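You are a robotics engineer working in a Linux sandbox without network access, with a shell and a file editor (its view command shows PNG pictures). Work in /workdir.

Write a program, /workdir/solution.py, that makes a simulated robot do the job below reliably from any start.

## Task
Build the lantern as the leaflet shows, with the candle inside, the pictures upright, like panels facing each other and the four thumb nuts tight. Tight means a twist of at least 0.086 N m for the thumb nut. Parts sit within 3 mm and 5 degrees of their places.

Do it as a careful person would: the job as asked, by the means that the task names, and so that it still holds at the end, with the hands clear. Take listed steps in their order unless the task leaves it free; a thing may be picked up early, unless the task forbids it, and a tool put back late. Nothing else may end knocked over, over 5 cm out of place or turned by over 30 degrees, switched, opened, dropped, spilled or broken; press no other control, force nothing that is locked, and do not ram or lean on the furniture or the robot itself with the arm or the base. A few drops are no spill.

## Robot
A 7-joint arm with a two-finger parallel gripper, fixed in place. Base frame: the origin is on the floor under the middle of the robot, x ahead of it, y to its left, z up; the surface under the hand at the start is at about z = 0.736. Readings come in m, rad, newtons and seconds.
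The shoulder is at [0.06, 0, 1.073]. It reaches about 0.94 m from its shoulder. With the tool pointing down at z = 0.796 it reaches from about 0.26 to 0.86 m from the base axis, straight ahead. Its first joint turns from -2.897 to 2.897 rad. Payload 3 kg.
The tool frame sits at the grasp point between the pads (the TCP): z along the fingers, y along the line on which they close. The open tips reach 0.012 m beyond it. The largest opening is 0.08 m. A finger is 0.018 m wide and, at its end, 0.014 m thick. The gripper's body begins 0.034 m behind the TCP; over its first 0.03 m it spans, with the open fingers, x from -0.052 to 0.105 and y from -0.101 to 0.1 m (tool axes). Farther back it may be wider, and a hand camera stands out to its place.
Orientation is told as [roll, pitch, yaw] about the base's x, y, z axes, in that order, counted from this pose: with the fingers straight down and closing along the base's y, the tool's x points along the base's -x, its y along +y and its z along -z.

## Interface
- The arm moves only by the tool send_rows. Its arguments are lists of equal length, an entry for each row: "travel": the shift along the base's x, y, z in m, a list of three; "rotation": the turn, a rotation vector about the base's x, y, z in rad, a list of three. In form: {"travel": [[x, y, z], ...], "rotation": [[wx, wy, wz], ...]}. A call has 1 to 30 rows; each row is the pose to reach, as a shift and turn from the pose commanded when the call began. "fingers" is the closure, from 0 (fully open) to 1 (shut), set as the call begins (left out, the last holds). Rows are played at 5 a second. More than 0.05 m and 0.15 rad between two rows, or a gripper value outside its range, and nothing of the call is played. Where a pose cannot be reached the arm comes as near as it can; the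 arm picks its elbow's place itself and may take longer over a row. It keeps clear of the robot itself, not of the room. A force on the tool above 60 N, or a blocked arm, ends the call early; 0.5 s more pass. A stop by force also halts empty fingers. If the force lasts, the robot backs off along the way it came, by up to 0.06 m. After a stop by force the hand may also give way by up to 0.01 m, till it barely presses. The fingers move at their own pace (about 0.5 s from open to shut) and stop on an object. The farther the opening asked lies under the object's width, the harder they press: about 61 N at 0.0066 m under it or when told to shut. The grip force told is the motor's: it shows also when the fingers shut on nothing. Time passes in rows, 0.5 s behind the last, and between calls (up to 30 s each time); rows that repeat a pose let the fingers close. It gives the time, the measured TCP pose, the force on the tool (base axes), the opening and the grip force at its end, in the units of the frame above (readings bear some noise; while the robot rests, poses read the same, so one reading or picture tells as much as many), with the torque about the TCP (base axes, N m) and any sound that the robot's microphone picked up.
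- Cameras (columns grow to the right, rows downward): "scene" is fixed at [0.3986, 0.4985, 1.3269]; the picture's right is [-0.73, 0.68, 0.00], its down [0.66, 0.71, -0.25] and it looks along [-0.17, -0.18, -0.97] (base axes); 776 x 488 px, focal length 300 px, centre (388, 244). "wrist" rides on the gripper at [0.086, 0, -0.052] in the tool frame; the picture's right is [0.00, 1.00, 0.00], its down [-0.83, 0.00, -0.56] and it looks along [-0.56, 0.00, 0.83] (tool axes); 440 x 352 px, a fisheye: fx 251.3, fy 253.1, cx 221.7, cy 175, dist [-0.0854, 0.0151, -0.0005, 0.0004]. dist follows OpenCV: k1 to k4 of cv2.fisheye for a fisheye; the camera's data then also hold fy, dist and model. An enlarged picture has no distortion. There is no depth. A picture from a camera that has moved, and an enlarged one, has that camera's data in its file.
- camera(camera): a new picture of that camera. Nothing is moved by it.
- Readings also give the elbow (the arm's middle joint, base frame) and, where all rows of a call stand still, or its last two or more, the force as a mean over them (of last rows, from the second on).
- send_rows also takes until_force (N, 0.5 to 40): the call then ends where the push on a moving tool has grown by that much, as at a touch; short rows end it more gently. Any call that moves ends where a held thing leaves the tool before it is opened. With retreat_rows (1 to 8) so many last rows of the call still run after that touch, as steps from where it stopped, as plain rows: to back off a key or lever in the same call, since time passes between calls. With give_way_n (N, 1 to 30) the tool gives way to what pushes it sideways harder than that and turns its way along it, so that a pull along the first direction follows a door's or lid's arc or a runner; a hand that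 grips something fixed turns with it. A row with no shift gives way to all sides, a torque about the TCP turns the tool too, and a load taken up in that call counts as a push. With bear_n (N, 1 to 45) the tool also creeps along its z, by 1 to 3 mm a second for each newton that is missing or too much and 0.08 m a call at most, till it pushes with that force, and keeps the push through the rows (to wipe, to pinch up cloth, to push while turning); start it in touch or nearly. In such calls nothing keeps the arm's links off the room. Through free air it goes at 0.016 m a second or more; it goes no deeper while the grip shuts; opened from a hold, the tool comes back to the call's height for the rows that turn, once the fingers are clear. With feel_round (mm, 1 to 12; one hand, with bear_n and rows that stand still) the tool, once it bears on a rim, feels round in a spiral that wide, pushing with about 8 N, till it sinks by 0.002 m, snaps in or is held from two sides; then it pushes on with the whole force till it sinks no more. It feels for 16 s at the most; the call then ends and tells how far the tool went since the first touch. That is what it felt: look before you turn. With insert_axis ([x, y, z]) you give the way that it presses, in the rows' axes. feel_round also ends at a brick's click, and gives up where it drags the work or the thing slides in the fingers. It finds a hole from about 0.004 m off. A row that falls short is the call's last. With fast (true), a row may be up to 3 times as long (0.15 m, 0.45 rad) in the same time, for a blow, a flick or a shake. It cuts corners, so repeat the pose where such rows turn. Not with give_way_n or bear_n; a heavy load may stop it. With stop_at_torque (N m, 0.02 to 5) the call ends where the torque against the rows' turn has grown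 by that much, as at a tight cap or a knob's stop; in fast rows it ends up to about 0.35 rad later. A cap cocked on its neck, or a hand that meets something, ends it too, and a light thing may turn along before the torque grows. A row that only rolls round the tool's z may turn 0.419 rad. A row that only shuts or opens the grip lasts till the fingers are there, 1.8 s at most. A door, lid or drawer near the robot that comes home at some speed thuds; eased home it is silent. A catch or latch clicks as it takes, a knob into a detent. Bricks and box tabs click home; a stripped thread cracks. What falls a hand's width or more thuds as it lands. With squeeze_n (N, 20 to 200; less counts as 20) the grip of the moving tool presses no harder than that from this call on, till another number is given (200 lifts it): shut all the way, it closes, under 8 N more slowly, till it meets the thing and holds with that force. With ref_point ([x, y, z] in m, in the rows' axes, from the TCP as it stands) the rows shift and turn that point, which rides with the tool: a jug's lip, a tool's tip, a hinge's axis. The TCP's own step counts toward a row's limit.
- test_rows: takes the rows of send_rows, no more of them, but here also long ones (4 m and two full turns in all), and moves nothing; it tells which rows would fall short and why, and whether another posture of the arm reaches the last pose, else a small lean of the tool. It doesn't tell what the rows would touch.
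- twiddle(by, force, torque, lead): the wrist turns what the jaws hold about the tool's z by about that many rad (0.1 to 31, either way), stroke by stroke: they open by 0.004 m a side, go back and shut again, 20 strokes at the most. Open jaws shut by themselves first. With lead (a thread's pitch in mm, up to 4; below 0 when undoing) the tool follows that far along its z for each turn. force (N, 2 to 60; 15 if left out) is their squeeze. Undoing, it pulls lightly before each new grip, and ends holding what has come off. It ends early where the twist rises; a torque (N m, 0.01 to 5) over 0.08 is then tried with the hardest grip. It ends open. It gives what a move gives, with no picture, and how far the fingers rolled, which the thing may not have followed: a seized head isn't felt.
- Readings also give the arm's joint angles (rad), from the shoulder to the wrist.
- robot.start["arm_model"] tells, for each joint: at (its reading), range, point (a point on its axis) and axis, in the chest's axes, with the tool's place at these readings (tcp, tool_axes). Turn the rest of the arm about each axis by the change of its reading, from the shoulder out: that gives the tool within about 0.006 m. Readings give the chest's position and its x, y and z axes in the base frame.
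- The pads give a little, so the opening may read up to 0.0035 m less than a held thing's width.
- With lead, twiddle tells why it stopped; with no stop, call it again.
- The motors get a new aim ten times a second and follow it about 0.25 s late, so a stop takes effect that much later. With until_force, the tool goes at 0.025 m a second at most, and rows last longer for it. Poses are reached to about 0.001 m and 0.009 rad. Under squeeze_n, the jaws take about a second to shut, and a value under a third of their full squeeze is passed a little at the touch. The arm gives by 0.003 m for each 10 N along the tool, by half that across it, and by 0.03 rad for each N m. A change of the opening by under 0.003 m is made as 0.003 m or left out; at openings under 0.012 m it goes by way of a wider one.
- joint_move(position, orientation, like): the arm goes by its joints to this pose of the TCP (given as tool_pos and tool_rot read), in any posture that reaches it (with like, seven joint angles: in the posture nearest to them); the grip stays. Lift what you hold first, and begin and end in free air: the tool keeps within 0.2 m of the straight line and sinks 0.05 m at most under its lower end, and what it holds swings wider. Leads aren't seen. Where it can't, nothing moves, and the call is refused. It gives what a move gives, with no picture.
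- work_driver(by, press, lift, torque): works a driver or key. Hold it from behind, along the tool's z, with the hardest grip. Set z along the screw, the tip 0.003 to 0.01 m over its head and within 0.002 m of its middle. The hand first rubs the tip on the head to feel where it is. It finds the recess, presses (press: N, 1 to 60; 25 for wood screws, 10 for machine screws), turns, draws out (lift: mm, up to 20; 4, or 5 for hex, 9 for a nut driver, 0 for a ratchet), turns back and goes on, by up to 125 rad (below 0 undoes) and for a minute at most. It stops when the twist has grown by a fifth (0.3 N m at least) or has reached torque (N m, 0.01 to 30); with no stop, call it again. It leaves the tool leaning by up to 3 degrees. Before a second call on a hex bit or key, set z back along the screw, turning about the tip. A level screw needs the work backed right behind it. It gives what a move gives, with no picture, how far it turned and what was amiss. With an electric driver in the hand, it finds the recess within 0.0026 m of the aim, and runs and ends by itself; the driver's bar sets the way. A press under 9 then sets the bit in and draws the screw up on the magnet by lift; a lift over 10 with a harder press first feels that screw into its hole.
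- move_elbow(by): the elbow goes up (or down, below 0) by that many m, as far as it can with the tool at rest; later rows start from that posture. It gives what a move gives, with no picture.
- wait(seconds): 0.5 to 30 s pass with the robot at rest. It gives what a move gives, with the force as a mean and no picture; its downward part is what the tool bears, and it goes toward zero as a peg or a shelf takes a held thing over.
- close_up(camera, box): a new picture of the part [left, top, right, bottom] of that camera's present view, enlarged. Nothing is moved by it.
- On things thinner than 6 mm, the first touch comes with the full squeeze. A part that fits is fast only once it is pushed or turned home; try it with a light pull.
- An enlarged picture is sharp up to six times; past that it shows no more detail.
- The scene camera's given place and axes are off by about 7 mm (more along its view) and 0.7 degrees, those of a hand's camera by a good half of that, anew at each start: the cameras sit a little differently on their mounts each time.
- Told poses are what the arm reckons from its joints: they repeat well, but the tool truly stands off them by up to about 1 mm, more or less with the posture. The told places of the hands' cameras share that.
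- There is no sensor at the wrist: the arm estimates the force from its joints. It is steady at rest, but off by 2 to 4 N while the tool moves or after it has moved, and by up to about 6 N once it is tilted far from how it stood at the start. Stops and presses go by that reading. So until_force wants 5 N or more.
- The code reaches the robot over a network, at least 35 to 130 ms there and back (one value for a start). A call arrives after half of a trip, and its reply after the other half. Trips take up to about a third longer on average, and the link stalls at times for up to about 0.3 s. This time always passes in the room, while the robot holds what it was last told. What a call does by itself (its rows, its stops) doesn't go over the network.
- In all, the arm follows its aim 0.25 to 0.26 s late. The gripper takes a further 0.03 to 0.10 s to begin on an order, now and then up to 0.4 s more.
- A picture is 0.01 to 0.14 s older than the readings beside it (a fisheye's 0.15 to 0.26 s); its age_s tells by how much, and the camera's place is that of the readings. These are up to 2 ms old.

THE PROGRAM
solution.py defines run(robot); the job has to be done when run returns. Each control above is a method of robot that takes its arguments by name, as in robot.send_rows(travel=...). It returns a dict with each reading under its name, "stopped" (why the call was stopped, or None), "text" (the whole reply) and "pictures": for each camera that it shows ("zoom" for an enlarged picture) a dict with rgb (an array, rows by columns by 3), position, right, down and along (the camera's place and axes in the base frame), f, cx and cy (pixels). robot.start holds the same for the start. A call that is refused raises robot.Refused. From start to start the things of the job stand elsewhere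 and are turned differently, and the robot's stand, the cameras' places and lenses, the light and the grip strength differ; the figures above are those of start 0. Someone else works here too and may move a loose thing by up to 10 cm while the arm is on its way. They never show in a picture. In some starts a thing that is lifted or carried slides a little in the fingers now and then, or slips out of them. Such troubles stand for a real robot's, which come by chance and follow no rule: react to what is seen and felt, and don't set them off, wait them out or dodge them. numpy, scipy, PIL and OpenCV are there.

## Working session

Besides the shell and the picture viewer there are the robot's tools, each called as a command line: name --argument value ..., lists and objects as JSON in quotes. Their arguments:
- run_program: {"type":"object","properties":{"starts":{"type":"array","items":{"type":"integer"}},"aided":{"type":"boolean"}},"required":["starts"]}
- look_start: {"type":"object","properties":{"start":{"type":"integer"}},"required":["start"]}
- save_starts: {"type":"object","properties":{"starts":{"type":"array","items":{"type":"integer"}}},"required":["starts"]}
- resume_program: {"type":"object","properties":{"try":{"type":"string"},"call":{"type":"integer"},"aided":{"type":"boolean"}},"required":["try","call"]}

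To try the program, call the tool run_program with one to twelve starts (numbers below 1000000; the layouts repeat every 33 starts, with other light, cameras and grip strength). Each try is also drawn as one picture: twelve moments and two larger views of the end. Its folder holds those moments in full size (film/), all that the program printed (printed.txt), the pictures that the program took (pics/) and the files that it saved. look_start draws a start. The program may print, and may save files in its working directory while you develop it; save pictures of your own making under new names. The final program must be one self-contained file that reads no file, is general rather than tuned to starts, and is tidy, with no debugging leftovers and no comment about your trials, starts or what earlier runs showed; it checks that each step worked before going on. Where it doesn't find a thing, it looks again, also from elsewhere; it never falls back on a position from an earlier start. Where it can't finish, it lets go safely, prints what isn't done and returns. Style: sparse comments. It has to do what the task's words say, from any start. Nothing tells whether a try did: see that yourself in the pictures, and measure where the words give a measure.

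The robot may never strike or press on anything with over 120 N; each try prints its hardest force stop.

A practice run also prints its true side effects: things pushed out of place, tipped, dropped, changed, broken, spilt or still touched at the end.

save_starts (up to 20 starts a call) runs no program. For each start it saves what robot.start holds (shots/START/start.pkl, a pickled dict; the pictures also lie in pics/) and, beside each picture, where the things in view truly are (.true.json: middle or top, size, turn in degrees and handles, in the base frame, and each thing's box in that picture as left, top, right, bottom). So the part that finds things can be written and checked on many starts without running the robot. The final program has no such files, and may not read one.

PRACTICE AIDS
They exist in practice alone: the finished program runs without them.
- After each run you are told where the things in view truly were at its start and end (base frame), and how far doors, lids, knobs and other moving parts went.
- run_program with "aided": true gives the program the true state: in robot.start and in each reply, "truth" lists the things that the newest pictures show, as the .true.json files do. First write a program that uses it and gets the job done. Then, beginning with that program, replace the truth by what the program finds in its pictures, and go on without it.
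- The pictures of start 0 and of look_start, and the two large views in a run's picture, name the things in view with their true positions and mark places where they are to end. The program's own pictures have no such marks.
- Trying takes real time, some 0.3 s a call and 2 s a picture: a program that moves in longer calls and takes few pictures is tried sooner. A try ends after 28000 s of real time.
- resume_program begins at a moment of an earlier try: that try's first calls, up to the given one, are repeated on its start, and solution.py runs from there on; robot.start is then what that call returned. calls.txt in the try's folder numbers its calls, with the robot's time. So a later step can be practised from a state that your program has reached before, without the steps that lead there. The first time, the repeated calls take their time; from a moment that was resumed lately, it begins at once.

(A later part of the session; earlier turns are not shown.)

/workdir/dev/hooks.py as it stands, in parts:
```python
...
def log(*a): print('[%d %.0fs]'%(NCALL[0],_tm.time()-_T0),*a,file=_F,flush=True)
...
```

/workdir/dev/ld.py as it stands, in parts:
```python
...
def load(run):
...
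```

```bash
cd /workdir && sed -n 258,295p src/20_arm.py; cat dev/lg.sh; cat dev/hooks.py; cat dev/e0.py; sed -n 86,106p runs/051_start1159/calls.txt | cut -c1-400
```

```text
        for axis, point, angle in zip(np.array(model["axis"]), np.array(model["point"]), angles - model["at"]):
            pose = pose @ Pose().turned(axis * angle, point)
        return pose.out(np.eye(3)).ravel()

    def square_elbow(self):
        """Swings the elbow to where posture() has it, with the tool in place."""
        reply, angles = self.reply, np.array(self.reply["joint angles"])
        if norm(reply["elbow"] - posture(self.tool)[1]) < 0.015:
            return
        kept, bounds = self.marks(angles), np.clip([angles - 0.7, angles + 0.7], *np.transpose(self.model["range"]))
        like = least_squares(lambda q: np.r_[self.marks(q) - kept, 0.02 * q[2]], bounds.mean(0), bounds=bounds).x
        with contextlib.suppress(self.robot.Refused):
            self.note(self.robot.joint_move(position=reply["tool_pos"], orientation=reply["tool_rot"],
                                            like=like.tolist()))
            self.aim = self.locate()
        if self.reply["stopped"]:
            raise Trouble("the arm was stopped on its way")

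    def untwist(self):
        """Takes up the plain posture; a forearm that is caught behind the stand's pole folds up to pass it."""
        ahead = bearing(self.tool.p - SHOULDER)
        if self.elbow_is_up() and ahead < 1.7:
            return
        yaw = min(float(ahead), 1.4)
        try:
            self.note(self.robot.joint_move(position=(SHOULDER + 0.44 * heading(yaw) + 0.05 * UP).tolist(),
                                            orientation=[0, 0, yaw], like=[yaw, -0.35, 0, 2.35, 0, 1.15, 0]))
        except self.robot.Refused:
            offset = self.tool.p - SHOULDER
            way = [(ahead, norm(offset[:2]), offset[2], yaw_and_lean(self.tool)[0] - ahead),
                   (3.3, 0.46, 0.1, 0), (3.3, 0.1, 0.42, 0), (yaw, 0.1, 0.42, 0), (yaw, 0.44, 0.05, 0)]
            self.play([tool_pose(SHOULDER + radius * heading(angle) + z * UP, angle + roll)
                       for a, b in zip(way, way[1:]) for angle, radius, z, roll in np.linspace(a, b, 36)])
        self.aim = self.locate()
        self.raise_elbow()

    def open_to(self, width):
        self.move(self.aim, rest=2, fingers=max(0, 1 - width / 0.08))
#!/bin/sh
# lg.sh RUN from to : compact log between calls
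grep "^\[" /workdir/runs/$1/log.txt | awk -v a=${2:-0} -v b=${3:-99999} '{c=substr($1,2)+0; if(c>=a&&c<=b)print}' | grep -v -E " q \[|match [a-z]+ 0.[6-9]|move_one|\] survey|squeeze_n|KEY (fingers|stops so|out of reach)" | sed -E 's/ [0-9]+s\] +/] /; s/, / /g; s/-0.0 /0 /g; s/0\.0([] ])/0\1/g' | sed -E "s/ T \[[^]]*\]//; s/the twist at the wrist//; s/.insert_axis.: \[0 0 -1\]//" | awk '/sense_grip/{n++; if(n%3==2)next}1' | cut -c1-${W:-150}


import pickle as _pk, time as _tm, traceback as _tb, sys as _sys
np.set_printoptions(suppress=True,linewidth=200,precision=4)
TRUTH=[[]]; LOG=[]; FITS=[]; TAG=['']; _F=open('log.txt','w'); _T0=_tm.time(); NCALL=[0]; EXTRA={}
SHAPES=dict(BASE=BASE,POST=POST,ROOF=ROOF,CANDLE=CANDLE,NUT=NUT,PANEL=PANEL,RACK=RACK,FULL_RACK=FULL_RACK)
SHAPES.update({k:v for k,v in list(globals().items()) if isinstance(v,Shape)})
def log(*a): print('[%d %.0fs]'%(NCALL[0],_tm.time()-_T0),*a,file=_F,flush=True)
def mm(v): return np.round(np.array(v)*1e3,1).tolist()
def tru(T,n): return [x for x in T if n in x['name']]
_shoot=Arm.shoot
def _sh(self,box):
    v=_shoot(self,box); v.n=len(LOG)
    LOG.append(dict(jpg=cv2.imencode('.jpg',v.rgb,[cv2.IMWRITE_JPEG_QUALITY,97,cv2.IMWRITE_JPEG_SAMPLING_FACTOR,cv2.IMWRITE_JPEG_SAMPLING_FACTOR_444])[1],f=v.f,cx=v.centre[0]+.5,cy=v.centre[1]+.5,position=v.told.p,right=v.told.R[:,0],down=v.told.R[:,1],along=v.told.R[:,2],opening=v.opening,tag=TAG[0],call=NCALL[0],box=list(box)))
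    EXTRA['cal']=(self.correction.p,self.correction.R)
    return v
Arm.shoot=_sh
def _nm(s): return next((k for k,v in SHAPES.items() if v is s),None)
_fit=fit
def fit(shape,pose,views,free,others=(),pivot=(0,0,0),**k):
    r=_fit(shape,pose,views,free,others,pivot,**k); who=_sys._getframe(1).f_code.co_name
    if 'measure_base' in _sys._getframe(1).f_code.co_qualname: who='measure_base'
    if shape is FULL_RACK and len(views)>7: log('  rackshare %.2f'%r[1])
    if len(views)<8 and not who.startswith('<') and who!='find_rack':
        FITS.append(dict(shape=_nm(shape),start=(pose.p,pose.R),pose=(r[0].p,r[0].R),share=r[1],views=[v.n for v in views],hand=norm(views[0].tool.p)==0,who=who,free=free,pivot=pivot,k=k,others=[(_nm(s),p.p,p.R) for s,p in others]))
        if who!='measure_base' or r[1]>.3: log('  fit#%d'%(len(FITS)-1),who,_nm(shape),'%.2f'%r[1],mm(r[0].out(pivot)-pose.out(pivot)),mm(turn_of(r[0].R@pose.R.T)))
    return r
class _Spy:
    def __init__(s,r):
        s._r=r; s.start=dict(r.start)
        if 'arm_model' not in s.start: s.start['arm_model']=_pk.load(open('/workdir/shots/0/start.pkl','rb'))['arm_model']
        if 'wrist' not in s.start.get('pictures',{}): s.start['pictures']={'wrist':_pk.load(open('/workdir/shots/0/start.pkl','rb'))['pictures']['wrist']}
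    def __getattr__(s,n):
        f=getattr(s._r,n)
        if n in('start','Refused'): return f
        def g(**k):
            NCALL[0]+=1; r=f(**k)
            if r.get('truth'): TRUTH[0]=r['truth']; EXTRA.setdefault('truths',[]).append((NCALL[0],r['truth']))
            if 'tool_pos' in r:
                o={a:(round(b,3) if isinstance(b,float) else b) for a,b in k.items() if a not in('travel','rotation','like','position','orientation')}
                if (r['stopped'] and 'as much as was asked' not in r['stopped']) or n!='send_rows' or 'squeeze_n' in o or 'bear_n' in o: log('   ',n,o,'stop:',(r['stopped'] or '')[:(50 if 'until_force' in k else 250)],'F',r['contact_force'],'T',r['ft_torque'],'w',r['grip_width'],r['text'].split(']]')[-1][:400].replace('\n',' ') if not r['stopped'] and n!='twiddle' else '')
                for key in r:
                    if key not in('stopped','text','time','tool_pos','tool_rot','contact_force','mean force','ft_torque','grip_width','finger_force','joint angles','elbow','truth','pictures','chest position','chest axes','strokes') and not key.startswith(('joints allow','stopped')): log('    KEY',key,r[key])
                if abs(r['joint angles'][2])>1.0: log('    q',r['joint angles'])
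                EXTRA.setdefault('texts',[]).append((NCALL[0],r['text']))
            return r
        return g
def _trace(cls,name,show=None):
    if not hasattr(cls,name): return
    f=getattr(cls,name)
    def g(self,*a,**k):
        if not show: log(name,*[x.name for x in a if isinstance(x,Thing)])
        try: r=f(self,*a,**k)
        except Exception as e:
            if not hasattr(e,'seen'): log('TROUBLE',name,e if isinstance(e,Trouble) else 'BUG '+_tb.format_exc()); e.seen=1
            raise
        if show: show(self,r,*a,**k)
        return r
    setattr(cls,name,g)
for _c in (Builder,Hand,Scene):
    for _n,_v in list(vars(_c).items()):
        if callable(_v) and _n not in('shapes','room','add','travel','plan','sense_grip','measure_base','__init__','load','free_spots','move','match','taken','sightings','let_go','withdraw','take_one','gaps','plan_standing','plan_move','lift','occupant','measure_stud','insert','plan_lying','later_room','stands','shadows','look_at_base','steps','check','centre_on','follow_lantern','measure','loose','measure_grooves','target','slide_in','release','free_hand','move_one','survey','run_down','beside_base','match_any_turn','looks_like_nut','candidates','base_grips','start_thread','inspect'): _trace(_c,_n)
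def _s(self,r,goal,point=(0,0,0),tolerance=1):
    if tolerance<.0007: log('    ALIGNED tool-axes',mm((self.tool.out(point)-goal.out(point))@goal.R),mm(turn_of(self.tool.R@goal.R.T)@goal.R)); self._g=(goal,point)
_trace(Arm,'align',_s)
def _m(self,r,z,*g,**k): log('    LOWER short %.1f at %.1f'%(r*1e3,(self.tool.p[2]-z)*1e3),self.reply['contact_force'])
_trace(Arm,'lower',_m)
def _f(self,r,*g,**k):
    if hasattr(self,'_g'): goal,points=self._g; log('    WIGGLED',g,mm((self.tool.out(points)-goal.out(points))@goal.R))
_trace(Arm,'wiggle',_f)
def _sg(self,r,*a):
    t=self.held; T=tru(TRUTH[0],t.name)
    if not T: return
    x=min(T,key=lambda x:norm(t.middle-x['centre']))
    log('    GRIP',t.name,'mid',mm(self.grip.out(t.shape.middle)),'true-est',mm((x['centre']-t.middle)@self.arm.tool.R))
_trace(Hand,'sense_grip',_sg)
_trace(Builder,'centre_on',lambda s,r,*a: log('    GAP',mm(r)))
_trace(Scene,'sightings',lambda s,r,t,rest,per,z: log('    sight',t.name,'tilt %.1f dz %.3f'%(rest.tilt,z-s.z),[round(float(x[1]),2) for x in r]))
_trace(Scene,'inspect',lambda s,r,t,g: log('    inspect',t.name,mm(g.out(t.shape.middle)),'%.2f'%r[1],'err',mm(min([norm(r[0].out(t.shape.middle)-x['centre']) for x in tru(TRUTH[0],t.name)],default=0))))
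def _mt(s,r,t,*a):
    if _sys._getframe(2).f_code.co_name in('look_again','__init__'): log('    match',t.name,'%.2f'%r[1],mm(r[0].out(t.shape.middle)-t.middle))
_trace(Scene,'match',_mt)
def _dump(sc):
    d=dict(vars(sc)); d.pop('arm'); d.pop('views',0)
    class P(_pk.Pickler):
        def persistent_id(s,o): return _nm(o) if isinstance(o,Shape) else o.__name__ if any(o is c for c in (Thing,Pose,Chart)) else None
    with open('ck%d.pkl'%NCALL[0],'wb') as f: P(f).dump((d,sc.arm.correction,sc.arm.aim,{k:v for k,v in sc.arm.lens.items() if k!='rgb'}))
def restore(robot,run,call):
    class U(_pk.Unpickler):
        def persistent_load(s,n): return globals()[n]
    d,cal,aim,lens=U(open('/workdir/runs/%s/ck%d.pkl'%(run,call),'rb')).load()
    a=Arm(robot); a.correction,a.aim,a.lens=cal,aim,lens; sc=Scene.__new__(Scene); vars(sc).update(d); sc.arm=a; NCALL[0]=call
    return Builder(a,sc)
def _ck(cls,name):
    f=getattr(cls,name)
    def g(self,*a,**k):
        _dump(self.scene); r=f(self,*a,**k); _dump(self.scene); return r
    setattr(cls,name,g)
for _n in('install','screw_on','bring_base','tighten'): _ck(Builder,_n)
def _p(self,r,thing,*a,**k):
    log('  plan',thing.name,None if not r else 'tilt %.2f/%.2f clear %.3f/%.3f'%(np.pi-(thing.pose@r[0]).tilt,np.pi-(r[1]@r[0]).tilt,*[self.scene.room(thing).clearance(t@r[0],WIDTH[thing.shape]+.01) for t in(thing.pose,r[1])]))
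_trace(Hand,'plan',_p)
_si=Scene.__init__
def _init(self,arm):
    _si(self,arm); T=arm.robot.start.get('truth')
    log('scene z %.4f'%self.z,'nuts',len(self.nuts),'cal',mm(arm.correction.p),mm(turn_of(arm.correction.R)))
    EXTRA['scene']=dict(z=self.z,middle=self.middle,facing=self.facing,fixed=self.fixed,inland=np.float32(self.inland),things=[(t.name,_nm(t.shape),t.pose.p,t.pose.R) for t in self.things])
    if T: log('errors',[(t.name,round(float(1e3*min([norm(t.middle-x['centre']) for x in tru(T,t.name)],default=0)),1))[1] for t in self.things])
Scene.__init__=_init
_run=run
def main(robot): _run(robot)
def run(robot):
    try: main(_Spy(robot))
    except Exception as e: log(_tb.format_exc()); print('EXC',repr(e))
    finally: _pk.dump(dict(views=LOG,fits=FITS,truth=robot.start.get('truth'),**EXTRA),open('log.pkl','wb'))

_wr=Arm.wrench
def _w(self):
    def rel():
        T=TRUTH[0]; ro=tru(T,'roof')
        if not ro: return np.zeros(2)
        n=min(tru(T,'nut'),key=lambda x:norm(self.tool.p-x['centre'])); return np.array([ro[0]['yaw']-n['yaw'],ro[0]['yaw']])
    a=rel(); q=self.reply['joint angles'][6]; _wr(self); self.locate(); log('    WRENCH nut/roof',(rel()-a+180)%360-180,'q7',q)
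Arm.wrench=_w

_sq=Arm.square_elbow
def _q(self):
    e=lambda:round(1e3*norm(self.reply['elbow']-posture(self.tool)[1])); a,q,t=e(),self.reply['joint angles'],self.reply['time']; _sq(self)
    if a>=15: log('    SQUARE',a,e(),'dq %.2f dt %.1f q6 %.2f'%(np.abs(np.subtract(q,self.reply['joint angles'])).max(),self.reply['time']-t,q[5]))
Arm.square_elbow=_q
86 170.2 s send_rows
87 170.4 s close_up
88 175.8 s send_rows
89 177.0 s joint_move
90 177.2 s close_up
91 178.4 s send_rows
92 178.6 s close_up
93 180.3 s send_rows
94 182.8 s send_rows
95 184.6 s send_rows
96 184.8 s close_up
97 185.8 s send_rows
98 185.9 s close_up
99 187.6 s send_rows
100 190.1 s send_rows
101 192.0 s send_rows
102 192.1 s close_up
103 193.1 s send_rows
104 193.2 s close_up
105 194.9 s send_rows
106 197.4 s send_rows
```

```bash
cd /workdir && cat src/40_room.py src/45_scene.py src/55_site.py
```

```text
# ---------------------------------------------------------------- obstacles

CLUTTER_HEIGHT, LEAFLET_HEIGHT = 0.06, 0.275
MARGINS = np.array([0.002, 0.004, 0.008, 0.014, 0.022, 0.034])


def top_view(chart, views, z, known):
    """The median colour of each cell where no known thing hides it."""
    points, stack = chart.points(z), []
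    for view in views:
        picture = view.smooth.copy()
        finger = FINGER.corners + [0, view.opening / 2, 0]
        solids = [view.tool.out(finger), view.tool.out(finger * [1, -1, 1])]
        for corners in solids + [pose.out(corners) for shape, pose in known for corners, _ in shape.solids]:
            outline = cv2.convexHull(np.int32(np.clip(view.project(corners), -2000, 2000)))
            cv2.fillConvexPoly(picture, outline, [np.nan] * 3)
            cv2.polylines(picture, [outline], True, [np.nan] * 3, 9)
        stack.append(cv2.remap(picture, np.float32(chart.layer(view.project(points))), None, cv2.INTER_NEAREST,
                               borderValue=[np.nan] * 3))
    stack = np.sort(stack, 0)
    return np.take_along_axis(stack, np.isfinite(stack).sum(0)[None] // 2, 0)[0]


def large_parts(mask, area):
    _, label, stats, _ = cv2.connectedComponentsWithStats(np.uint8(mask), connectivity=4)
    return (stats[label, cv2.CC_STAT_AREA] * CELL ** 2 > area) & (label > 0)


def morph(mask, operation, radius):
    return cv2.morphologyEx(np.uint8(mask), operation, disc(radius)) > 0


def table_edge(chart, contrast, kit):
    """Each cell's distance from the table's edge, which is the longest line between the robot and the kit."""
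    points, best = chart.points(0), (0, None, None)
    marks, bins = points[contrast.ravel()], np.arange(0.1, 0.9, CELL)
    for inward in circle(1, 0, 1440):
        votes = np.convolve(np.histogram(marks @ inward, bins)[0], [1 / 3] * 3, "same")
        votes = (votes - ndimage.median_filter(votes, 21)) * (bins[1:] < (kit @ inward).min() + 0.015)
        best = max(best, (votes.max() * CELL, inward, bins[1:][votes.argmax()]), key=lambda line: line[0])
    length, inward, offset = best
    if length < 0.35:
        raise Trouble("the table's edge was not found")
    return chart.layer(points @ inward - offset)


def table_and_clutter(chart, views, z, known):
    """Each cell's distance from the table's edge, and a mask of the things that are not part of the kit."""
    colour = np.log(top_view(chart, views, z, known) + 8)
    tone = np.dstack([colour[..., 0] - colour[..., 1], colour[..., 2] - colour[..., 1], colour.mean(2) / 3])
    slope = norm(np.dstack(np.gradient(cv2.GaussianBlur(tone, (3, 3), 0.7), axis=(0, 1))))
    under = morph(sum(chart.patch(pose.out(shape.corners)) for shape, pose in known), cv2.MORPH_DILATE, 0.012)
    plain = large_parts(morph((slope < 0.022) | under, cv2.MORPH_OPEN, 0.004), 0.006)
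    inland = table_edge(chart, slope > 0.022, np.array([pose.out(shape.middle) for shape, pose in known]))
    return inland, morph(morph((inland > 0.02) & ~plain, cv2.MORPH_OPEN, 0.008), cv2.MORPH_CLOSE, 0.014)


def leaflet_heights(chart, points, rack):
    """The leaflet is the sloping plane through most of the points behind the rack."""
    local = rack.into(points)
    points, best = points[(local[:, 2] > 0.01) & (norm(local[:, :2]) > 0.1) & (local[:, 1] > 0)], []
    for a, b, c in points[np.random.default_rng(0).integers(max(len(points), 1), size=(300 * (len(points) > 0), 3))]:
        normal = unit(np.cross(b - a, c - a))
        if 0.1 < abs(normal[2]) < 0.8:
            best = max(best, points[np.abs((points - a) @ normal) < 0.002], key=len)
    if len(best) < 40:
        raise Trouble("the leaflet was not found")
    slope = np.linalg.lstsq(best * [1, 1, 0] + UP, best[:, 2] - rack.p[2], rcond=None)[0]
    return np.float32(chart.layer(np.clip(chart.points(1) @ slope + 0.004, 0, LEAFLET_HEIGHT)))


def box_points(low, high, spacing):
    points = grid(*[np.linspace(a, b, int((b - a) / spacing) + 2) for a, b in zip(low, high)])
    return points[np.any(np.isclose(points, low) | np.isclose(points, high), 1)]


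FINGER_POINTS = np.vstack([box_points([-0.009, 0, -0.004], [0.009, 0.014, 0.012], 0.005),
                           box_points([-0.0105, 0.004, -0.014], [0.0105, 0.021, -0.004], 0.006),
                           box_points([-0.0105, 0.008, -0.034], [0.0105, 0.027, -0.014], 0.007)])
HAND_POINTS = np.vstack([box_points([-0.021, -0.102, -0.055], [0.021, 0.102, -0.034], 0.008),
                         box_points([-0.032, -0.104, -0.125], [0.032, 0.104, -0.055], 0.009),
                         box_points([0.071, -0.014, -0.093], [0.106, 0.014, -0.055], 0.008),
                         box_points([0.032, -0.006, -0.093], [0.071, 0.006, -0.06], 0.008),
                         box_points([-0.052, -0.017, -0.088], [-0.032, 0.017, -0.053], 0.008),
                         *[circle(0.045, z, 36) for z in np.arange(-0.115, -0.18, -0.008)]])
WRIST_POINTS = np.vstack([box_points([-0.03, -0.09, -0.17], [0.03, 0.09, -0.125], 0.014),
                          *[circle(0.06, z, 28) for z in np.arange(-0.18, -0.29, -0.0125)]])
FOREARM_POINTS = np.vstack(
    [circle(0.062 if y < 0.08 else 0.052, y, 28)[:, [0, 2, 1]] for y in np.linspace(-0.06, 0.148, 17)]
    + [circle(0.06, x, 28)[:, ::-1] for x in np.arange(-0.05, -0.33, -0.013)]
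    + [circle(0.048, x, 28)[:, ::-1] + [0, 0.1 + 0.3 * x, 0] for x in np.arange(-0.03, -0.24, -0.013)])
FIRST_HAND_POINT = len(FOREARM_POINTS) + len(WRIST_POINTS)
FIRST_FINGER_POINT = FIRST_HAND_POINT + len(HAND_POINTS)


def robot_points(tool, opening):
    finger = FINGER_POINTS + [0, opening / 2, 0]
    hand = np.vstack([WRIST_POINTS, HAND_POINTS, finger, finger * [1, -1, 1]])
    return np.vstack([posture(tool)[0].out(FOREARM_POINTS), tool.out(hand)])


class Room:
    """A height map of the table with all that stands on it, grown by each of the margins."""

    def __init__(self, chart, z, fixed, things):
        self.chart, self.z, self.heights = chart, z, fixed.copy()
        for corners in [pose.out(corners) for shape, pose in things for corners, _ in shape.solids]:
            self.heights = np.maximum(self.heights, chart.patch(corners) * np.float32(corners[:, 2].max() - z))
        tops = np.where(self.heights > 0, self.heights, np.float32(-1))
        self.layers = np.array([cv2.dilate(tops, disc(m)) + np.float32(z + 0.7 * m) for m in MARGINS])

    @property
    def gaps(self):
        return cv2.distanceTransform(np.uint8(self.heights == 0), cv2.DIST_L2, 5) * CELL

    def bars_arm(self, points):
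        """The arm's points lie far apart, so they get a margin that lets no rod pass between them."""
        return np.any(self.chart.read(self.layers[2], points[:FIRST_HAND_POINT]) > points[:FIRST_HAND_POINT, 2])

    def clearance(self, tool, opening, load=np.zeros((0, 3))):
        points = np.vstack([robot_points(tool, opening), tool.out(load)])
        if self.bars_arm(points):
            return 0
        low = points[points[:, 2] < self.z + LEAFLET_HEIGHT + 0.02]
        clear = np.all(np.maximum(self.chart.read(self.layers, low), self.z - 0.001) < low[:, 2], 1)
        return min(MARGINS[clear].max(initial=0), points[:FIRST_FINGER_POINT, 2].min() - self.z)

    def brushing(self, tool, opening):
        """The share of the fingers that may touch something; all of them if the rest of the robot would."""
        points = robot_points(tool, opening)
        inside = np.maximum(self.chart.read(self.layers[0], points), self.z) > points[:, 2]
        return 1 if self.bars_arm(points) or inside[:FIRST_FINGER_POINT].any() else inside[FIRST_FINGER_POINT:].mean()


# ---------------------------------------------------------------- what stands where

SURE, LIKELY, STILL_THERE, FAINT = 0.55, 0.46, 0.38, 0.31
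EYE_HEIGHT = 0.43


class Thing:
    def __init__(self, name, shape, pose, host=None):
        self.name, self.shape, self.pose, self.host = name, shape, pose, host

    @property
    def standing(self):
        return self.pose.tilt < 0.3

    @property
    def stray(self):
        """A small part that may be moved about until its turn comes."""
        return not self.host and (self.shape in (NUT, CANDLE) or self.shape is POST and not self.standing)

    @property
    def middle(self):
        return self.pose.out(self.shape.middle)

    @property
    def corners(self):
        return self.pose.out(self.shape.corners)


def on_its_side(shape, tilt=QUARTER):
    pose = Pose(-shape.middle).turned([tilt, 0, 0], np.zeros(3))
    return pose.raised(-pose.out(shape.corners)[:, 2].min())


RESTS = {RACK: [(Pose(), 2 * np.pi)],
         BASE: [(Pose(), QUARTER)],
         ROOF: [(Pose(), QUARTER)],
         LANTERN: [(Pose(), QUARTER)],
         NUT: [(on_its_side(NUT), 2 * np.pi), (Pose(), 0.01), (on_its_side(NUT, ON_CONE), 2 * np.pi)],
         CANDLE: [(Pose(), 0.01), (on_its_side(CANDLE), 2 * np.pi)],
         POST: [(on_its_side(POST), np.pi), (Pose(), QUARTER)],
         PANEL: [(on_its_side(PANEL), np.pi)]}


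def sliding(shape, pose, distance, dz=0.0):
    """The freedoms of a thing that rests on a level surface."""
    standing = pose.tilt < 0.3
    hinges = pose.R.T[:{POST: 2, PANEL: 1}.get(shape, 0) * standing]
    spin = min(0.3, distance / norm((pose.out(shape.corners) - pose.out(shape.middle))[:, :2]).max())
    if standing and shape in (NUT, CANDLE):
        spin = 0
    return np.vstack([freedoms(distance, distance, dz, rz=spin), turning(hinges, 0.03)])


def red_spots(view, z, grey, ratio):
    """Areas and places of the patches in a picture where red outweighs the other colours by that ratio."""
    red, green, blue = np.moveaxis((view.smooth + 3) / grey, -1, 0)
    mask = np.uint8((red > ratio * np.maximum(green, blue)) & (red > 0.35))
    mask = cv2.morphologyEx(mask, cv2.MORPH_CLOSE, np.ones((15, 15)))
    _, _, stats, middles = cv2.connectedComponentsWithStats(mask)
    spots = view.on_level(middles[1:], z)
    areas = stats[1:, cv2.CC_STAT_AREA] * (view.eye.into(spots)[:, 2] / view.f) ** 2
    return [(area, spot) for area, spot in zip(areas, spots) if area > 0.0005 and norm(spot - SHOULDER) < 1]


def colour_at(points, views, others=()):
    colours = [view.colours(points[in_sight(view, points, others)]) for view in views]
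    return np.median(np.vstack(colours + [np.ones(3)]), 0)


def finger_colour(view):
    """The fingers are grey, so they show the colour cast."""
    points = grid([0.0105], view.opening / 2 + np.array([0.018, 0.021]), [-0.02, -0.016, -0.012])
    return np.median(view.in_hand().colours(np.vstack([points, points * [1, -1, 1]])), 0) + 1


def camera_over(place, yaw, pitch):
    tool = tool_pose([0, 0, 0], yaw, heading(yaw + QUARTER) * pitch)
    tool = tool.shifted(place - tool.out(MOUNT.p))
    outward, distance = heading(bearing(tool.p - SHOULDER)), norm((tool.p - SHOULDER)[:2])
    return within_reach(tool.shifted(outward * (0.02 + max(0, 0.38 - distance)))).shifted(-0.02 * outward)


def camera_facing(point, place, pitch):
    middle = middle_yaw(place)
    return camera_over(place, middle + np.clip(wrap(bearing(point - place) - middle), -2.5, 2.5), pitch)


class Scene:
    VIEWPOINTS = [(-0.21, -0.16, 0.1), (-0.19, 0.13, 0.1), (0.05, 0.2, 0.1),
                  (0.22, 0.11, 0.1), (0.19, -0.16, 0.1), (0, -0.06, 0.3)]
    TILES = [(45, 25, 235, 215), (208, 25, 398, 215), (125, 140, 319, 325)]

    def __init__(self, arm):
        self.arm, self.z, self.things, self.site = arm, 0.736, [], None
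        rack, views = self.find_rack()
        self.middle, self.facing = rack.out([0.11, -0.1, 0]), rack.yaw
        self.chart = Chart(self.middle, 0.48)
        self.views = views = views + self.survey(self.middle)
        arm.open_to(0.016)
        arm.glide(arm.aim)
        arm.correction, points = calibrate(views, arm.look(arm.tool.out([0.009, 0, 0.002]), 0.028))
        for view in views:
            view.eye = view.told @ arm.correction
        for _ in range(2):
            guesses = hunt(FULL_RACK, Pose(), 2 * np.pi, views, self.chart, self.z, 3)
            fits = [fit(FULL_RACK, at, views, sliding(RACK, at, 0.006, 0.012), step=0.002, tries=2) for at in guesses]
            rack, share = best_of(fits)
            if share < FAINT:
                raise Trouble("the rack is not where it was")
            self.z = rack.p[2]
        self.rack = self.add("rack", RACK, rack)
        self.posts = [self.add("post", POST, rack @ place, self.rack) for place in RACK_POSTS]
        self.panels = [self.add("panel", PANEL, rack @ place, self.rack) for place in RACK_PANELS]
        for part in self.posts + self.panels:
            part.pose = self.match(part, part.pose, 0.003)[0]
        face = grid([-0.03, 0.03], [0], [0.09, 0.1, 0.11])
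        self.panels.sort(key=lambda p: np.divide(*colour_at(p.pose.out(face), views, self.shapes(p))[1::-1]))
        self.base, self.roof, self.candle = self.add("base", BASE), self.add("roof", ROOF), self.add("candle", CANDLE)
        self.nuts = [self.add("nut", NUT) for _ in RODS]
        for group in [self.base], [self.roof], [self.candle], self.nuts:
            self.find(group, self.middle)
            self.z = self.base.pose.p[2]
        self.inland, clutter = table_and_clutter(self.chart, views, self.z + 0.006, self.shapes())
        self.fixed = leaflet_heights(self.chart, points, rack)
        self.fixed[large_parts(clutter & (self.fixed == 0), 0.0015)] = CLUTTER_HEIGHT

    def add(self, name, shape, pose=None, host=None):
        self.things.append(Thing(name, shape, pose, host))
        return self.things[-1]

    def move(self, thing, pose):
        for other in self.things:
            if other.host is thing:
                other.pose = pose @ thing.pose.inv() @ other.pose
        thing.pose = pose

    def close_lantern(self):
        """With its roof on, the lantern counts as one thing."""
        self.things = [thing for thing in self.things if thing.host is not self.base]
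        self.base.name, self.base.shape = "lantern", LANTERN

    def beside_base(self):
        return [t for t in self.things if t is not self.rack and np.abs(self.base.pose.into(t.middle)[:2]).max() > 0.07]

    def shapes(self, *without):
        return [(thing.shape, thing.pose) for thing in self.things if thing.pose and thing not in without]

    def room(self, *without):
        carried = [thing for thing in self.things if thing.host and thing.host in without]
        return Room(self.chart, self.z, self.fixed, self.shapes(*without, *carried))

    def later_room(self, thing):
        """The room as it will be when this thing's turn comes."""
        site = self.site or self.base.pose
        shapes = self.shapes(thing, self.base) + [(BASE, site)]
        if thing.shape is NUT:
            shapes = [(other.shape, other.pose) for other in self.nuts + [self.rack] if other is not thing]
            shapes += [(LANTERN, site)] + [(NUT, site @ Pose(rod + UP * ROOF_TOP)) for rod in RODS]
        return Room(self.chart, self.z, self.fixed, shapes)

    def free_spots(self, thing):
        """Open places on the table, each with a cost."""
        steps, radius = np.arange(-0.3, 0.31, 0.01), norm(thing.shape.corners[:, :2]).max() + 0.02
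        places = grid(self.middle[0] + steps, self.middle[1] + steps, [self.z])
        gap = self.chart.read(np.minimum(self.room(thing).gaps, self.later_room(thing).gaps), places)
        inland = self.chart.read(self.inland, places)
        cost = 0.02 / np.clip(gap, 0.01, 0.07) + 0.04 / np.clip(inland, 0.01, 0.12) + norm(places - thing.middle)
        cost += 8 * np.maximum(0, norm((places - SHOULDER)[:, :2]) - 0.74)
        cost += 4 * np.maximum(0, 0.2 - norm(places - (self.site or self.base.pose).p))
        cost[np.minimum(gap, inland) < radius] = 99
        spots, least = [], cost.min()
        while len(spots) < 70 and cost.min() < 99:
            spots.append((places[cost.argmin()], cost.min() - least))
            cost[norm(places - spots[-1][0]) < 0.021] = 99
        return spots

    def stands(self, thing):
        """Places where a thing can be stood; a lying nut needs the height of the fitted roof for that."""
        if thing.shape is NUT and not thing.standing:
            eaves = self.base.pose.out(circle(0.053, ROOF_TOP, 4))
            return [(place, 0) for place in eaves if self.base.shape is LANTERN]
        corners = self.roof.pose.out(SQUARE * 0.044 + UP * ROOF_PLATE)
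        return self.free_spots(thing) + [(place, 0.5) for place in corners if thing.shape is CANDLE]

    def find_rack(self):
        """Looks along the table for the red panels, then checks that they stand in the rack."""
        arm, overviews = self.arm, []
        ahead = bearing(arm.tool.p - SHOULDER)
        arm.glide(arm.aim.at_height(self.z + 0.37))
        arm.untwist()
        for sweep, ratio in ([0, 0.7, -0.7], 2.2), ([-1.4, -0.35, 0.35, 1.4], 2), ([], 1.6):
            for yaw in np.clip(ahead + np.array(sweep), -1.9, 1.9):
                place = SHOULDER + 0.44 * heading(yaw) + 0.02 * UP
                halfway = arm.aim.turned(UP * (yaw - bearing(arm.aim.p - SHOULDER)) / 2, SHOULDER)
                arm.glide(halfway, tool_pose(place, yaw, -0.2 * heading(yaw + QUARTER)))
                overviews.append(arm.shoot([70, 40, 374, 250]))
            self.grey = np.median([finger_colour(view) for view in overviews], 0)
            spots = [spot for view in overviews for spot in red_spots(view, self.z + 0.08, self.grey, ratio)]
            for _, spot in sorted(spots, key=lambda s: -s[0])[:4]:
                views = []
                for yaw in bearing(spot - SHOULDER) + np.array([-0.7, 0.7]):
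                    arm.glide(camera_over(spot + 0.36 * UP - 0.17 * heading(yaw), yaw, 0.3))
                    views.append(arm.look(spot, 0.22))
                fits = [fit(FULL_RACK, guess, [view], freedoms(0.008, 0.008, 0.015, rz=0.05), step=0.003, tries=2)
                        for view in views
                        for guess in hunt(FULL_RACK, Pose(), 2 * np.pi, [view], Chart(spot, 0.28), self.z, 12)]
                pose, share = best_of(fits)
                if share > 0.55:
                    return pose, views
        raise Trouble("the rack was not found")

    def survey(self, middle):
        views, around = [], upright(middle, self.facing).at_height(self.z)
        self.arm.glide(self.arm.aim.at_height(self.z + 0.36))
        for x, y, pitch in self.VIEWPOINTS:
            self.arm.glide(camera_facing(middle, around.out([x, y, EYE_HEIGHT]), pitch))
            views += [self.arm.shoot(tile) for tile in self.TILES]
            self.arm.raise_elbow()
        return views

    def match(self, thing, guess, distance, tries=2, views=None):
        """Fits a thing, with all that it carries, to these views or else to the last survey."""
        others = [(t.shape, guess @ thing.pose.inv() @ t.pose if t.host is thing else t.pose)
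                  for t in self.things if t.pose and t is not thing]
        free = sliding(thing.shape, guess, distance, 0.003 * (thing.shape is BASE or bool(views)))
        return fit(thing.shape, guess, views or self.views, free, others, thing.shape.middle, step=0.0018, tries=tries)

    def match_any_turn(self, thing, guess, views=None):
        if thing.shape is NUT and guess.tilt > 0.3:
            turned = [guess.turned(UP * yaw, guess.out(UP * NUT_RADIUS)) for yaw in np.arange(10) * np.pi / 5]
            return best_of(self.match(thing, pose, 0.005, 1, views) for pose in turned)
        if thing.shape in (BASE, LANTERN, RACK) and thing.pose:
            guess = guess.turned(UP * np.rint(wrap(thing.pose.yaw - guess.yaw) / QUARTER) * QUARTER)
        return self.match(thing, guess, 0.005, 2, views)

    def inspect(self, thing, guess):
        """Fits a doubtful find to enlarged pictures from three sides."""
        middle, views = guess.out(thing.shape.middle), []
        for place in middle * [1, 1, 0] + circle(0.12, self.z + EYE_HEIGHT, 3):
            self.arm.glide(camera_facing(middle, place, 0.3))
            views.append(self.arm.look(guess.out(thing.shape.corners), 0.02))
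        return self.match_any_turn(thing, guess, views)

    def looks_like_nut(self, thing, guess):
        spot = guess.out(UP * (NUT_RADIUS if guess.tilt > 0.3 else 0.019))
        colour = colour_at(spot + circle(0.004, 0, 8), self.views, [(self.base.shape, self.base.pose)])
        red, green, blue = colour / self.grey
        return green > 1.55 * blue and 0.45 < green / red < 1.05 and self.match(thing, guess, 0.004, 1)[1] > FAINT

    def sightings(self, thing, resting, period, z):
        """Fitted poses of things like this one in the last survey."""
        shape, found = thing.shape, []
        for guess in hunt(shape, resting, period, self.views, self.chart, z, 300 if shape is NUT else 6):
            middle = guess.out(shape.middle)
            again = any(share > 0.5 and norm(pose.out(shape.middle) - middle) < 0.014 for pose, share in found)
            known = again or self.taken(middle, thing)
            borne = z == self.z or self.taken([*middle[:2], z - 0.004], thing)
            if borne and not known and (shape is not NUT or self.looks_like_nut(thing, guess)):
                found.append(self.match_any_turn(thing, guess))
        return found

    def taken(self, point, thing):
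        others = [t for t in self.things if t.pose and t is not thing and t.host is not thing]
        return any(t.shape.holds(t.pose.into(point), 0.001) for t in others)

    def candidates(self, things):
        """Poses that these like things may have, the likeliest first."""
        levels = [0, BOARD, PLATE, BOARD + SLOT] if things[0].shape in (NUT, CANDLE, POST) else [0]
        if self.base.shape is LANTERN:
            levels = [ROOF_TOP if level == PLATE else level for level in levels]
        found = [self.match(thing, thing.pose, 0.006) for thing in things if thing.pose]
        for level, (resting, period) in itertools.product(levels, RESTS[things[0].shape]):
            found += self.sightings(things[0], resting, period, self.z + level)
            if sum(share > SURE for _, share in found) >= len(things):
                break
        return sorted(found, key=lambda f: -f[1])

    def find(self, things, near):
        """Locates like things, with new surveys from other places if need be."""
        missing, middle = list(things), things[0].shape.middle
        for place in [None, near + 0.05 * heading(self.facing), *(self.middle + circle(0.14, 0, 3))]:
            if place is not None:
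                self.views = self.survey(place)
            for pose, share in self.candidates(missing)[:len(missing) + 3]:
                if missing and FAINT < share < SURE and not self.taken(pose.out(middle), missing[0]):
                    pose, share = self.inspect(missing[0], pose)
                if missing and share > LIKELY and not self.taken(pose.out(middle), missing[0]):
                    missing[0].host = None
                    self.move(missing.pop(0), pose)
            if not missing:
                return
        raise Trouble(f"a {missing[0].name} was not found")

    def look_again(self):
        near = self.arm.tool.p
        self.views = self.survey(self.middle)
        for thing in self.things:
            if thing.host is not self.base:
                pose, share = self.match(thing, thing.pose, 0.006)
                if share > LIKELY:
                    self.move(thing, pose)
                else:
                    self.find([thing], near)


# ---------------------------------------------------------------- where to build

EASY_REACH = 0.38, 0.75
RIM = BASE.points[BASE.points[:, 2] == 0][::2]


def ways_to(scene, thing):
    """Maps with a bit for each good grip of a thing, set where the base's plate and its top leave that grip free."""
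    chart, room = scene.chart, scene.room(*[other for other in scene.things if other is not scene.rack])
    grips = any_grips(thing) if thing.stray else top_grips(thing.shape, 0.2)
    options = [(thing.pose @ grip, span(thing.shape, grip) + SLACK, cost) for grip, cost in grips]
    costs = np.array([cost + strain(room, tool, opening) for tool, opening, cost in options])
    good = np.flatnonzero(costs <= min(max(AWKWARD, costs.min() + 0.5), 9))
    free = np.ones((max(1, len(good)), 2, chart.size, chart.size), bool)
    for layers, i in zip(free, good):
        points = robot_points(*options[i][:2])
        for layer, height in zip(layers, (PLATE, scene.base.shape.corners[:, 2].max())):
            layer[tuple(chart.cells(points[points[:, 2] < scene.z + height + 0.007]).T[::-1])] = False
            layer &= morph(layer, cv2.MORPH_ERODE, 0.012)
    return np.packbits(free, 0).swapaxes(0, 1)


def choose_site(scene, may_park):
    """The best pose for the base, with its rods in easy reach and no part cut off, or None if it is there.

    Parking it out of easy reach for a while can free a part that lies behind it."""
    base, chart, steps = scene.base, scene.chart, np.arange(-32, 33) * 0.01
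    moves = grid(steps, steps, np.arange(-8, 9) * 0.1)

    def placed(points):
        turned = (points[:, 0] + 1j * points[:, 1]) * np.exp(1j * (base.pose.yaw + moves[:, 2:]))
        return base.pose.p[:2] + moves[:, None, :2] + np.dstack([turned.real, turned.imag])

    bother = {thing: np.clip(least_strain(scene.room(thing), thing.shape, thing.pose, any_grips(thing)) - AWKWARD, 0, 8)
              for thing in scene.beside_base() if thing.stray}
    gaps = scene.room(base, *[thing for thing in bother if bother[thing] < 0.3 and base.shape is BASE]).gaps
    moves = moves[(chart.read(np.minimum(gaps, scene.inland), base.pose.p[:2] + moves[:, :2]) > 0.06) | ~moves.any(1)]
    gap, inland = chart.read(np.array([gaps, scene.inland]), placed(RIM)).min(2)
    shift, reach = norm(moves[:, :2]) + 0.1 * np.abs(moves[:, 2]), norm(placed(RODS) - SHOULDER[:2])
    stretch = (np.abs(reach - np.clip(reach, *EASY_REACH)).max(1) / 0.027) ** 6
    if may_park and max(bother.values(), default=0) > 4:
        stretch = np.where((shift > 0) & (reach.min(1) < 0.79), np.minimum(stretch, 4), stretch)
    cramped = 0.015 / np.clip(gap, 1e-4, 0.05) + 0.008 / np.clip(inland + 0.005, 1e-4, 0.06)
    cost = stretch + shift + (shift > 0) * (0.6 + cramped)
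    best = np.argsort(cost)[:10000]
    moves, cost = moves[best], cost[best]
    rim, rods = placed(RIM), placed(RODS)
    for thing in scene.beside_base():
        low, high = ways_to(scene, thing)
        by_base = by_lantern = np.bitwise_and.reduce(chart.read(high, rim), 2).any(0)
        if all(post.host is not base for post in scene.posts):
            by_base = np.bitwise_and.reduce(np.dstack([chart.read(low, rim), chart.read(high, rods)]), 2).any(0)
        cost += ~by_lantern * 0.25 + ~by_base * bother[thing] if thing in bother else ~by_lantern * 8
    x, y, spin = moves[cost.argmin()]
    return upright(base.pose.p + [x, y, 0], base.pose.yaw + spin) if x or y or spin else None
```

```bash
cd /workdir && cat > dev/tx.py <<'E'
import pickle,sys,re
d=pickle.load(open('/workdir/runs/%s/log.pkl'%sys.argv[1],'rb'))
a,b=int(sys.argv[2]),int(sys.argv[3])
for c,t in d['texts']:
    if a<=c<=b:
        t=re.sub(r'chest.*','',t); t=re.sub(r'\s+',' ',t)
        print(c,t[:int(sys.argv[4]) if len(sys.argv)>4 else 420])
E
timeout 100 python3 dev/tx.py 051_start1159 86 110 520; dev/lg.sh 051_start1159 60 86; dev/lg.sh 051_start1159 108 125
```

```text
86 time: 170.2 tool_pos: [0.2944, -0.5903, 0.7887] tool_rot: [0.0, 0.002, 0.162] contact_force: [-1.1, -1.1, -1.0] mean force: [-1.06, -0.99, -0.95] ft_torque: [0.11, -0.19, -0.07] grip_width: 0.0234 finger_force: 36.4 joint angles: [-1.18, 0.679, -0.014, 1.864, 0.012, 0.597, -1.361] elbow: [0.159, -0.243, 1.267] joints allow a turn about the tool's z of: [4.014, -2.793] 
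88 time: 175.8 tool_pos: [0.2157, -0.7599, 0.8441] tool_rot: [-0.002, 0.005, 1.571] contact_force: [0.2, -0.3, 0.9] mean force: [0.02, -0.24, 0.52] ft_torque: [0.15, -0.06, -0.02] grip_width: 0.0234 finger_force: 36.1 joint angles: [-1.492, 1.028, 0.204, 1.072, -0.199, 1.056, -2.859] elbow: [0.1009, -0.3099, 1.1671] joints allow a turn about the tool's z of: [5.236, -0.873] 
89 time: 177.0 tool_pos: [0.2156, -0.7601, 0.8441] tool_rot: [-0.002, 0.005, 1.573] contact_force: [-1.8, -0.7, -1.2] ft_torque: [0.1, -0.3, -0.07] grip_width: 0.0234 finger_force: 36.2 joint angles: [-1.375, 1.018, 0.009, 1.072, -0.009, 1.047, -2.937] elbow: [0.122, -0.306, 1.169] 
91 time: 178.4 tool_pos: [0.2161, -0.7595, 0.8063] tool_rot: [-0.002, 0.003, 1.573] contact_force: [0.5, -0.3, 2.0] ft_torque: [0.11, -0.05, 0.0] grip_width: 0.0234 finger_force: 36.2 joint angles: [-1.375, 1.084, 0.012, 1.051, -0.01, 1.004, -2.936] elbow: [0.1229, -0.3121, 1.148] joints allow a turn about the tool's z of: [5.236, -0.873] stops so far: 1, the hardest at 64 N stopped in row 4: the force on the tool passed its limit at 64 N (the readings are from after the stop); the commanded pose is now the measured o
93 time: 180.3 tool_pos: [0.2156, -0.7597, 0.825] tool_rot: [-0.002, 0.002, 1.571] contact_force: [-1.6, 0.6, 0.5] mean force: [-1.25, 0.47, 0.27] ft_torque: [-0.08, -0.25, -0.01] grip_width: 0.0234 finger_force: 35.7 joint angles: [-1.377, 1.051, 0.014, 1.059, -0.012, 1.028, -2.936] elbow: [0.1219, -0.3089, 1.1581] joints allow a turn about the tool's z of: [5.236, -0.873] stops so far: 1, the hardest at 64 N
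94 time: 182.8 tool_pos: [0.226, -0.7595, 0.8251] tool_rot: [-0.002, 0.004, 1.571] contact_force: [0.1, 0.4, -0.6] mean force: [0.04, 0.0, -0.58] ft_torque: [0.12, -0.13, 0.0] grip_width: 0.0234 finger_force: 35.7 joint angles: [-1.365, 1.061, 0.014, 1.042, -0.014, 1.037, -2.922] elbow: [0.1261, -0.3091, 1.155] joints allow a turn about the tool's z of: [5.236, -0.873] stops so far: 1, the hardest at 64 N
95 time: 184.6 tool_pos: [0.2277, -0.7645, 0.8058] tool_rot: [-0.027, 0.028, 1.576] contact_force: [-1.9, 7.8, 39.7] mean force: [-1.95, 7.97, 39.36] ft_torque: [0.05, -0.57, -0.08] grip_width: 0.0234 finger_force: 36.2 joint angles: [-1.375, 1.107, 0.028, 1.019, -0.007, 0.986, -2.936] elbow: [0.1242, -0.313, 1.141] joints allow a turn about the tool's z of: [5.236, -0.873] stops so far: 1, the hardest at 64 N
97 time: 185.8 tool_pos: [0.2286, -0.767, 0.8057] tool_rot: [-0.028, 0.028, 1.579] contact_force: [-2.2, 0.9, 5.5] ft_torque: [0.02, -0.33, -0.13] grip_width: 0.0234 finger_force: 35.9 joint angles: [-1.377, 1.112, 0.031, 1.007, -0.009, 0.99, -2.939] elbow: [0.124, -0.3128, 1.1391] joints allow a turn about the tool's z of: [5.236, -0.873] stops so far: 2, the hardest at 73 N stopped in row 2: the force on the tool passed its limit at 73 N (the readings are from after the stop); the commanded pose is now the measured 
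99 time: 187.6 tool_pos: [0.2284, -0.767, 0.8238] tool_rot: [-0.024, 0.028, 1.58] contact_force: [0.5, -0.6, -1.6] mean force: [-0.1, -0.6, -1.06] ft_torque: [0.16, 0.0, 0.03] grip_width: 0.0234 finger_force: 35.9 joint angles: [-1.377, 1.077, 0.031, 1.021, -0.01, 1.011, -2.936] elbow: [0.1241, -0.3109, 1.1501] joints allow a turn about the tool's z of: [5.236, -0.873] stops so far: 2, the hardest at 73 N
100 time: 190.1 tool_pos: [0.2256, -0.7588, 0.8237] tool_rot: [0.002, -0.004, 1.573] contact_force: [-1.9, -0.9, 0.5] mean force: [-1.28, -0.87, 0.01] ft_torque: [0.14, -0.29, -0.12] grip_width: 0.0234 finger_force: 36.2 joint angles: [-1.368, 1.065, 0.021, 1.035, -0.021, 1.045, -2.92] elbow: [0.125, -0.3101, 1.154] joints allow a turn about the tool's z of: [5.236, -0.873] stops so far: 2, the hardest at 73 N
101 time: 192.0 tool_pos: [0.2276, -0.7661, 0.8055] tool_rot: [-0.024, 0.031, 1.576] contact_force: [-3.3, 7.0, 40.0] mean force: [-3.27, 6.83, 39.89] ft_torque: [-0.34, -0.91, 0.02] grip_width: 0.0234 finger_force: 35.4 joint angles: [-1.377, 1.112, 0.033, 1.009, -0.014, 0.986, -2.932] elbow: [0.1241, -0.3131, 1.139] joints allow a turn about the tool's z of: [5.236, -0.873] stops so far: 2, the hardest at 73 N
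103 time: 193.1 tool_pos: [0.2286, -0.7681, 0.8057] tool_rot: [-0.029, 0.04, 1.574] contact_force: [0.8, -0.7, 5.6] ft_torque: [0.01, -0.02, -0.05] grip_width: 0.0234 finger_force: 36.1 joint angles: [-1.381, 1.105, 0.037, 1.025, -0.016, 0.969, -2.932] elbow: [0.124, -0.3127, 1.1413] joints allow a turn about the tool's z of: [5.236, -0.873] stops so far: 3, the hardest at 78 N stopped in row 2: the force on the tool passed its limit at 78 N (the readings are from after the stop); the commanded pose is now the measured
105 time: 194.9 tool_pos: [0.2279, -0.7668, 0.8235] tool_rot: [-0.026, 0.038, 1.574] contact_force: [-0.6, -0.1, -0.3] mean force: [-0.65, -0.09, -0.25] ft_torque: [-0.01, -0.21, -0.11] grip_width: 0.0234 finger_force: 35.9 joint angles: [-1.381, 1.068, 0.037, 1.042, -0.017, 0.99, -2.929] elbow: [0.123, -0.3099, 1.153] joints allow a turn about the tool's z of: [5.236, -0.873] stops so far: 3, the hardest at 78 N
106 time: 197.4 tool_pos: [0.2254, -0.7589, 0.824] tool_rot: [0.002, -0.005, 1.574] contact_force: [-2.2, 0.1, 0.3] mean force: [-2.1, 0.02, 0.21] ft_torque: [-0.04, -0.33, -0.05] grip_width: 0.0234 finger_force: 36.1 joint angles: [-1.372, 1.066, 0.028, 1.031, -0.028, 1.049, -2.918] elbow: [0.1249, -0.31, 1.1529] joints allow a turn about the tool's z of: [5.236, -0.873] stops so far: 3, the hardest at 78 N
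107 time: 199.3 tool_pos: [0.2256, -0.759, 0.7777] tool_rot: [0.002, -0.005, 1.574] contact_force: [-1.7, -0.8, -2.0] mean force: [-1.72, -0.75, -1.62] ft_torque: [0.07, -0.36, -0.07] grip_width: 0.0234 finger_force: 36.4 joint angles: [-1.372, 1.159, 0.028, 0.986, -0.031, 1.004, -2.918] elbow: [0.126, -0.3159, 1.124] joints allow a turn about the tool's z of: [5.236, -0.873] stops so far: 3, the hardest at 78 N
109 time: 201.2 tool_pos: [0.2258, -0.761, 0.768] tool_rot: [0.002, -0.005, 1.559] contact_force: [-0.6, 0.9, 0.5] mean force: [-0.75, 0.69, 0.36] ft_torque: [-0.01, -0.17, -0.13] grip_width: 0.0234 finger_force: 35.7 joint angles: [-1.37, 1.192, 0.026, 0.949, -0.028, 1.007, -2.904] elbow: [0.1271, -0.3171, 1.1129] joints allow a turn about the tool's z of: [5.236, -0.873] stops so far: 3, the hardest at 78 N
[62] joint_move {} stop:  F [-1.5 -0.2 -0.7] w 0.0232 
[63] SQUARE 47 1 dq 0.48 dt 1.6 q6 0.68
[65] fit#5 sense_grip NUT 0.68 [-1.4 0.2 0.2] [0 0 0]
[65] fit#7 sense_grip NUT 0.90 [0 0 0] [0 0 0]
[65] GRIP nut mid [-1.8 -0.3 3.7] true-est [-1.0 0.3 -0.2]
[70] LOWER short 1.1 at 1.4 [-0.8 -0.1 1.5]
[72] plan nut None
[72] plan nut tilt 0.00/0.00 clear 0.008/0.022
[72] take nut
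[76] joint_move {} stop:  F [-1.4 -0.9 0.4] w 0.0402 
[77] SQUARE 43 2 dq 0.36 dt 1.5 q6 0.81
[79] fit#8 take NUT 0.86 [0 0.4 0] [0 0 -19.9]
[83] LOWER short 0.3 at 0.7 [-0.7 0.4 2.5]
[108] fit#12 sense_grip NUT 0.78 [-1.3 0.1 0.1] [0 0 0]
[108] fit#14 sense_grip NUT 0.87 [0 0 -0] [0 0 -0]
[108] GRIP nut mid [-3.3 0.4 7.1] true-est [2.5 0.2 -2.4]
[113] LOWER short 0.4 at 0.3 [-0.3 -0.9 0.6]
[115] look_again
```

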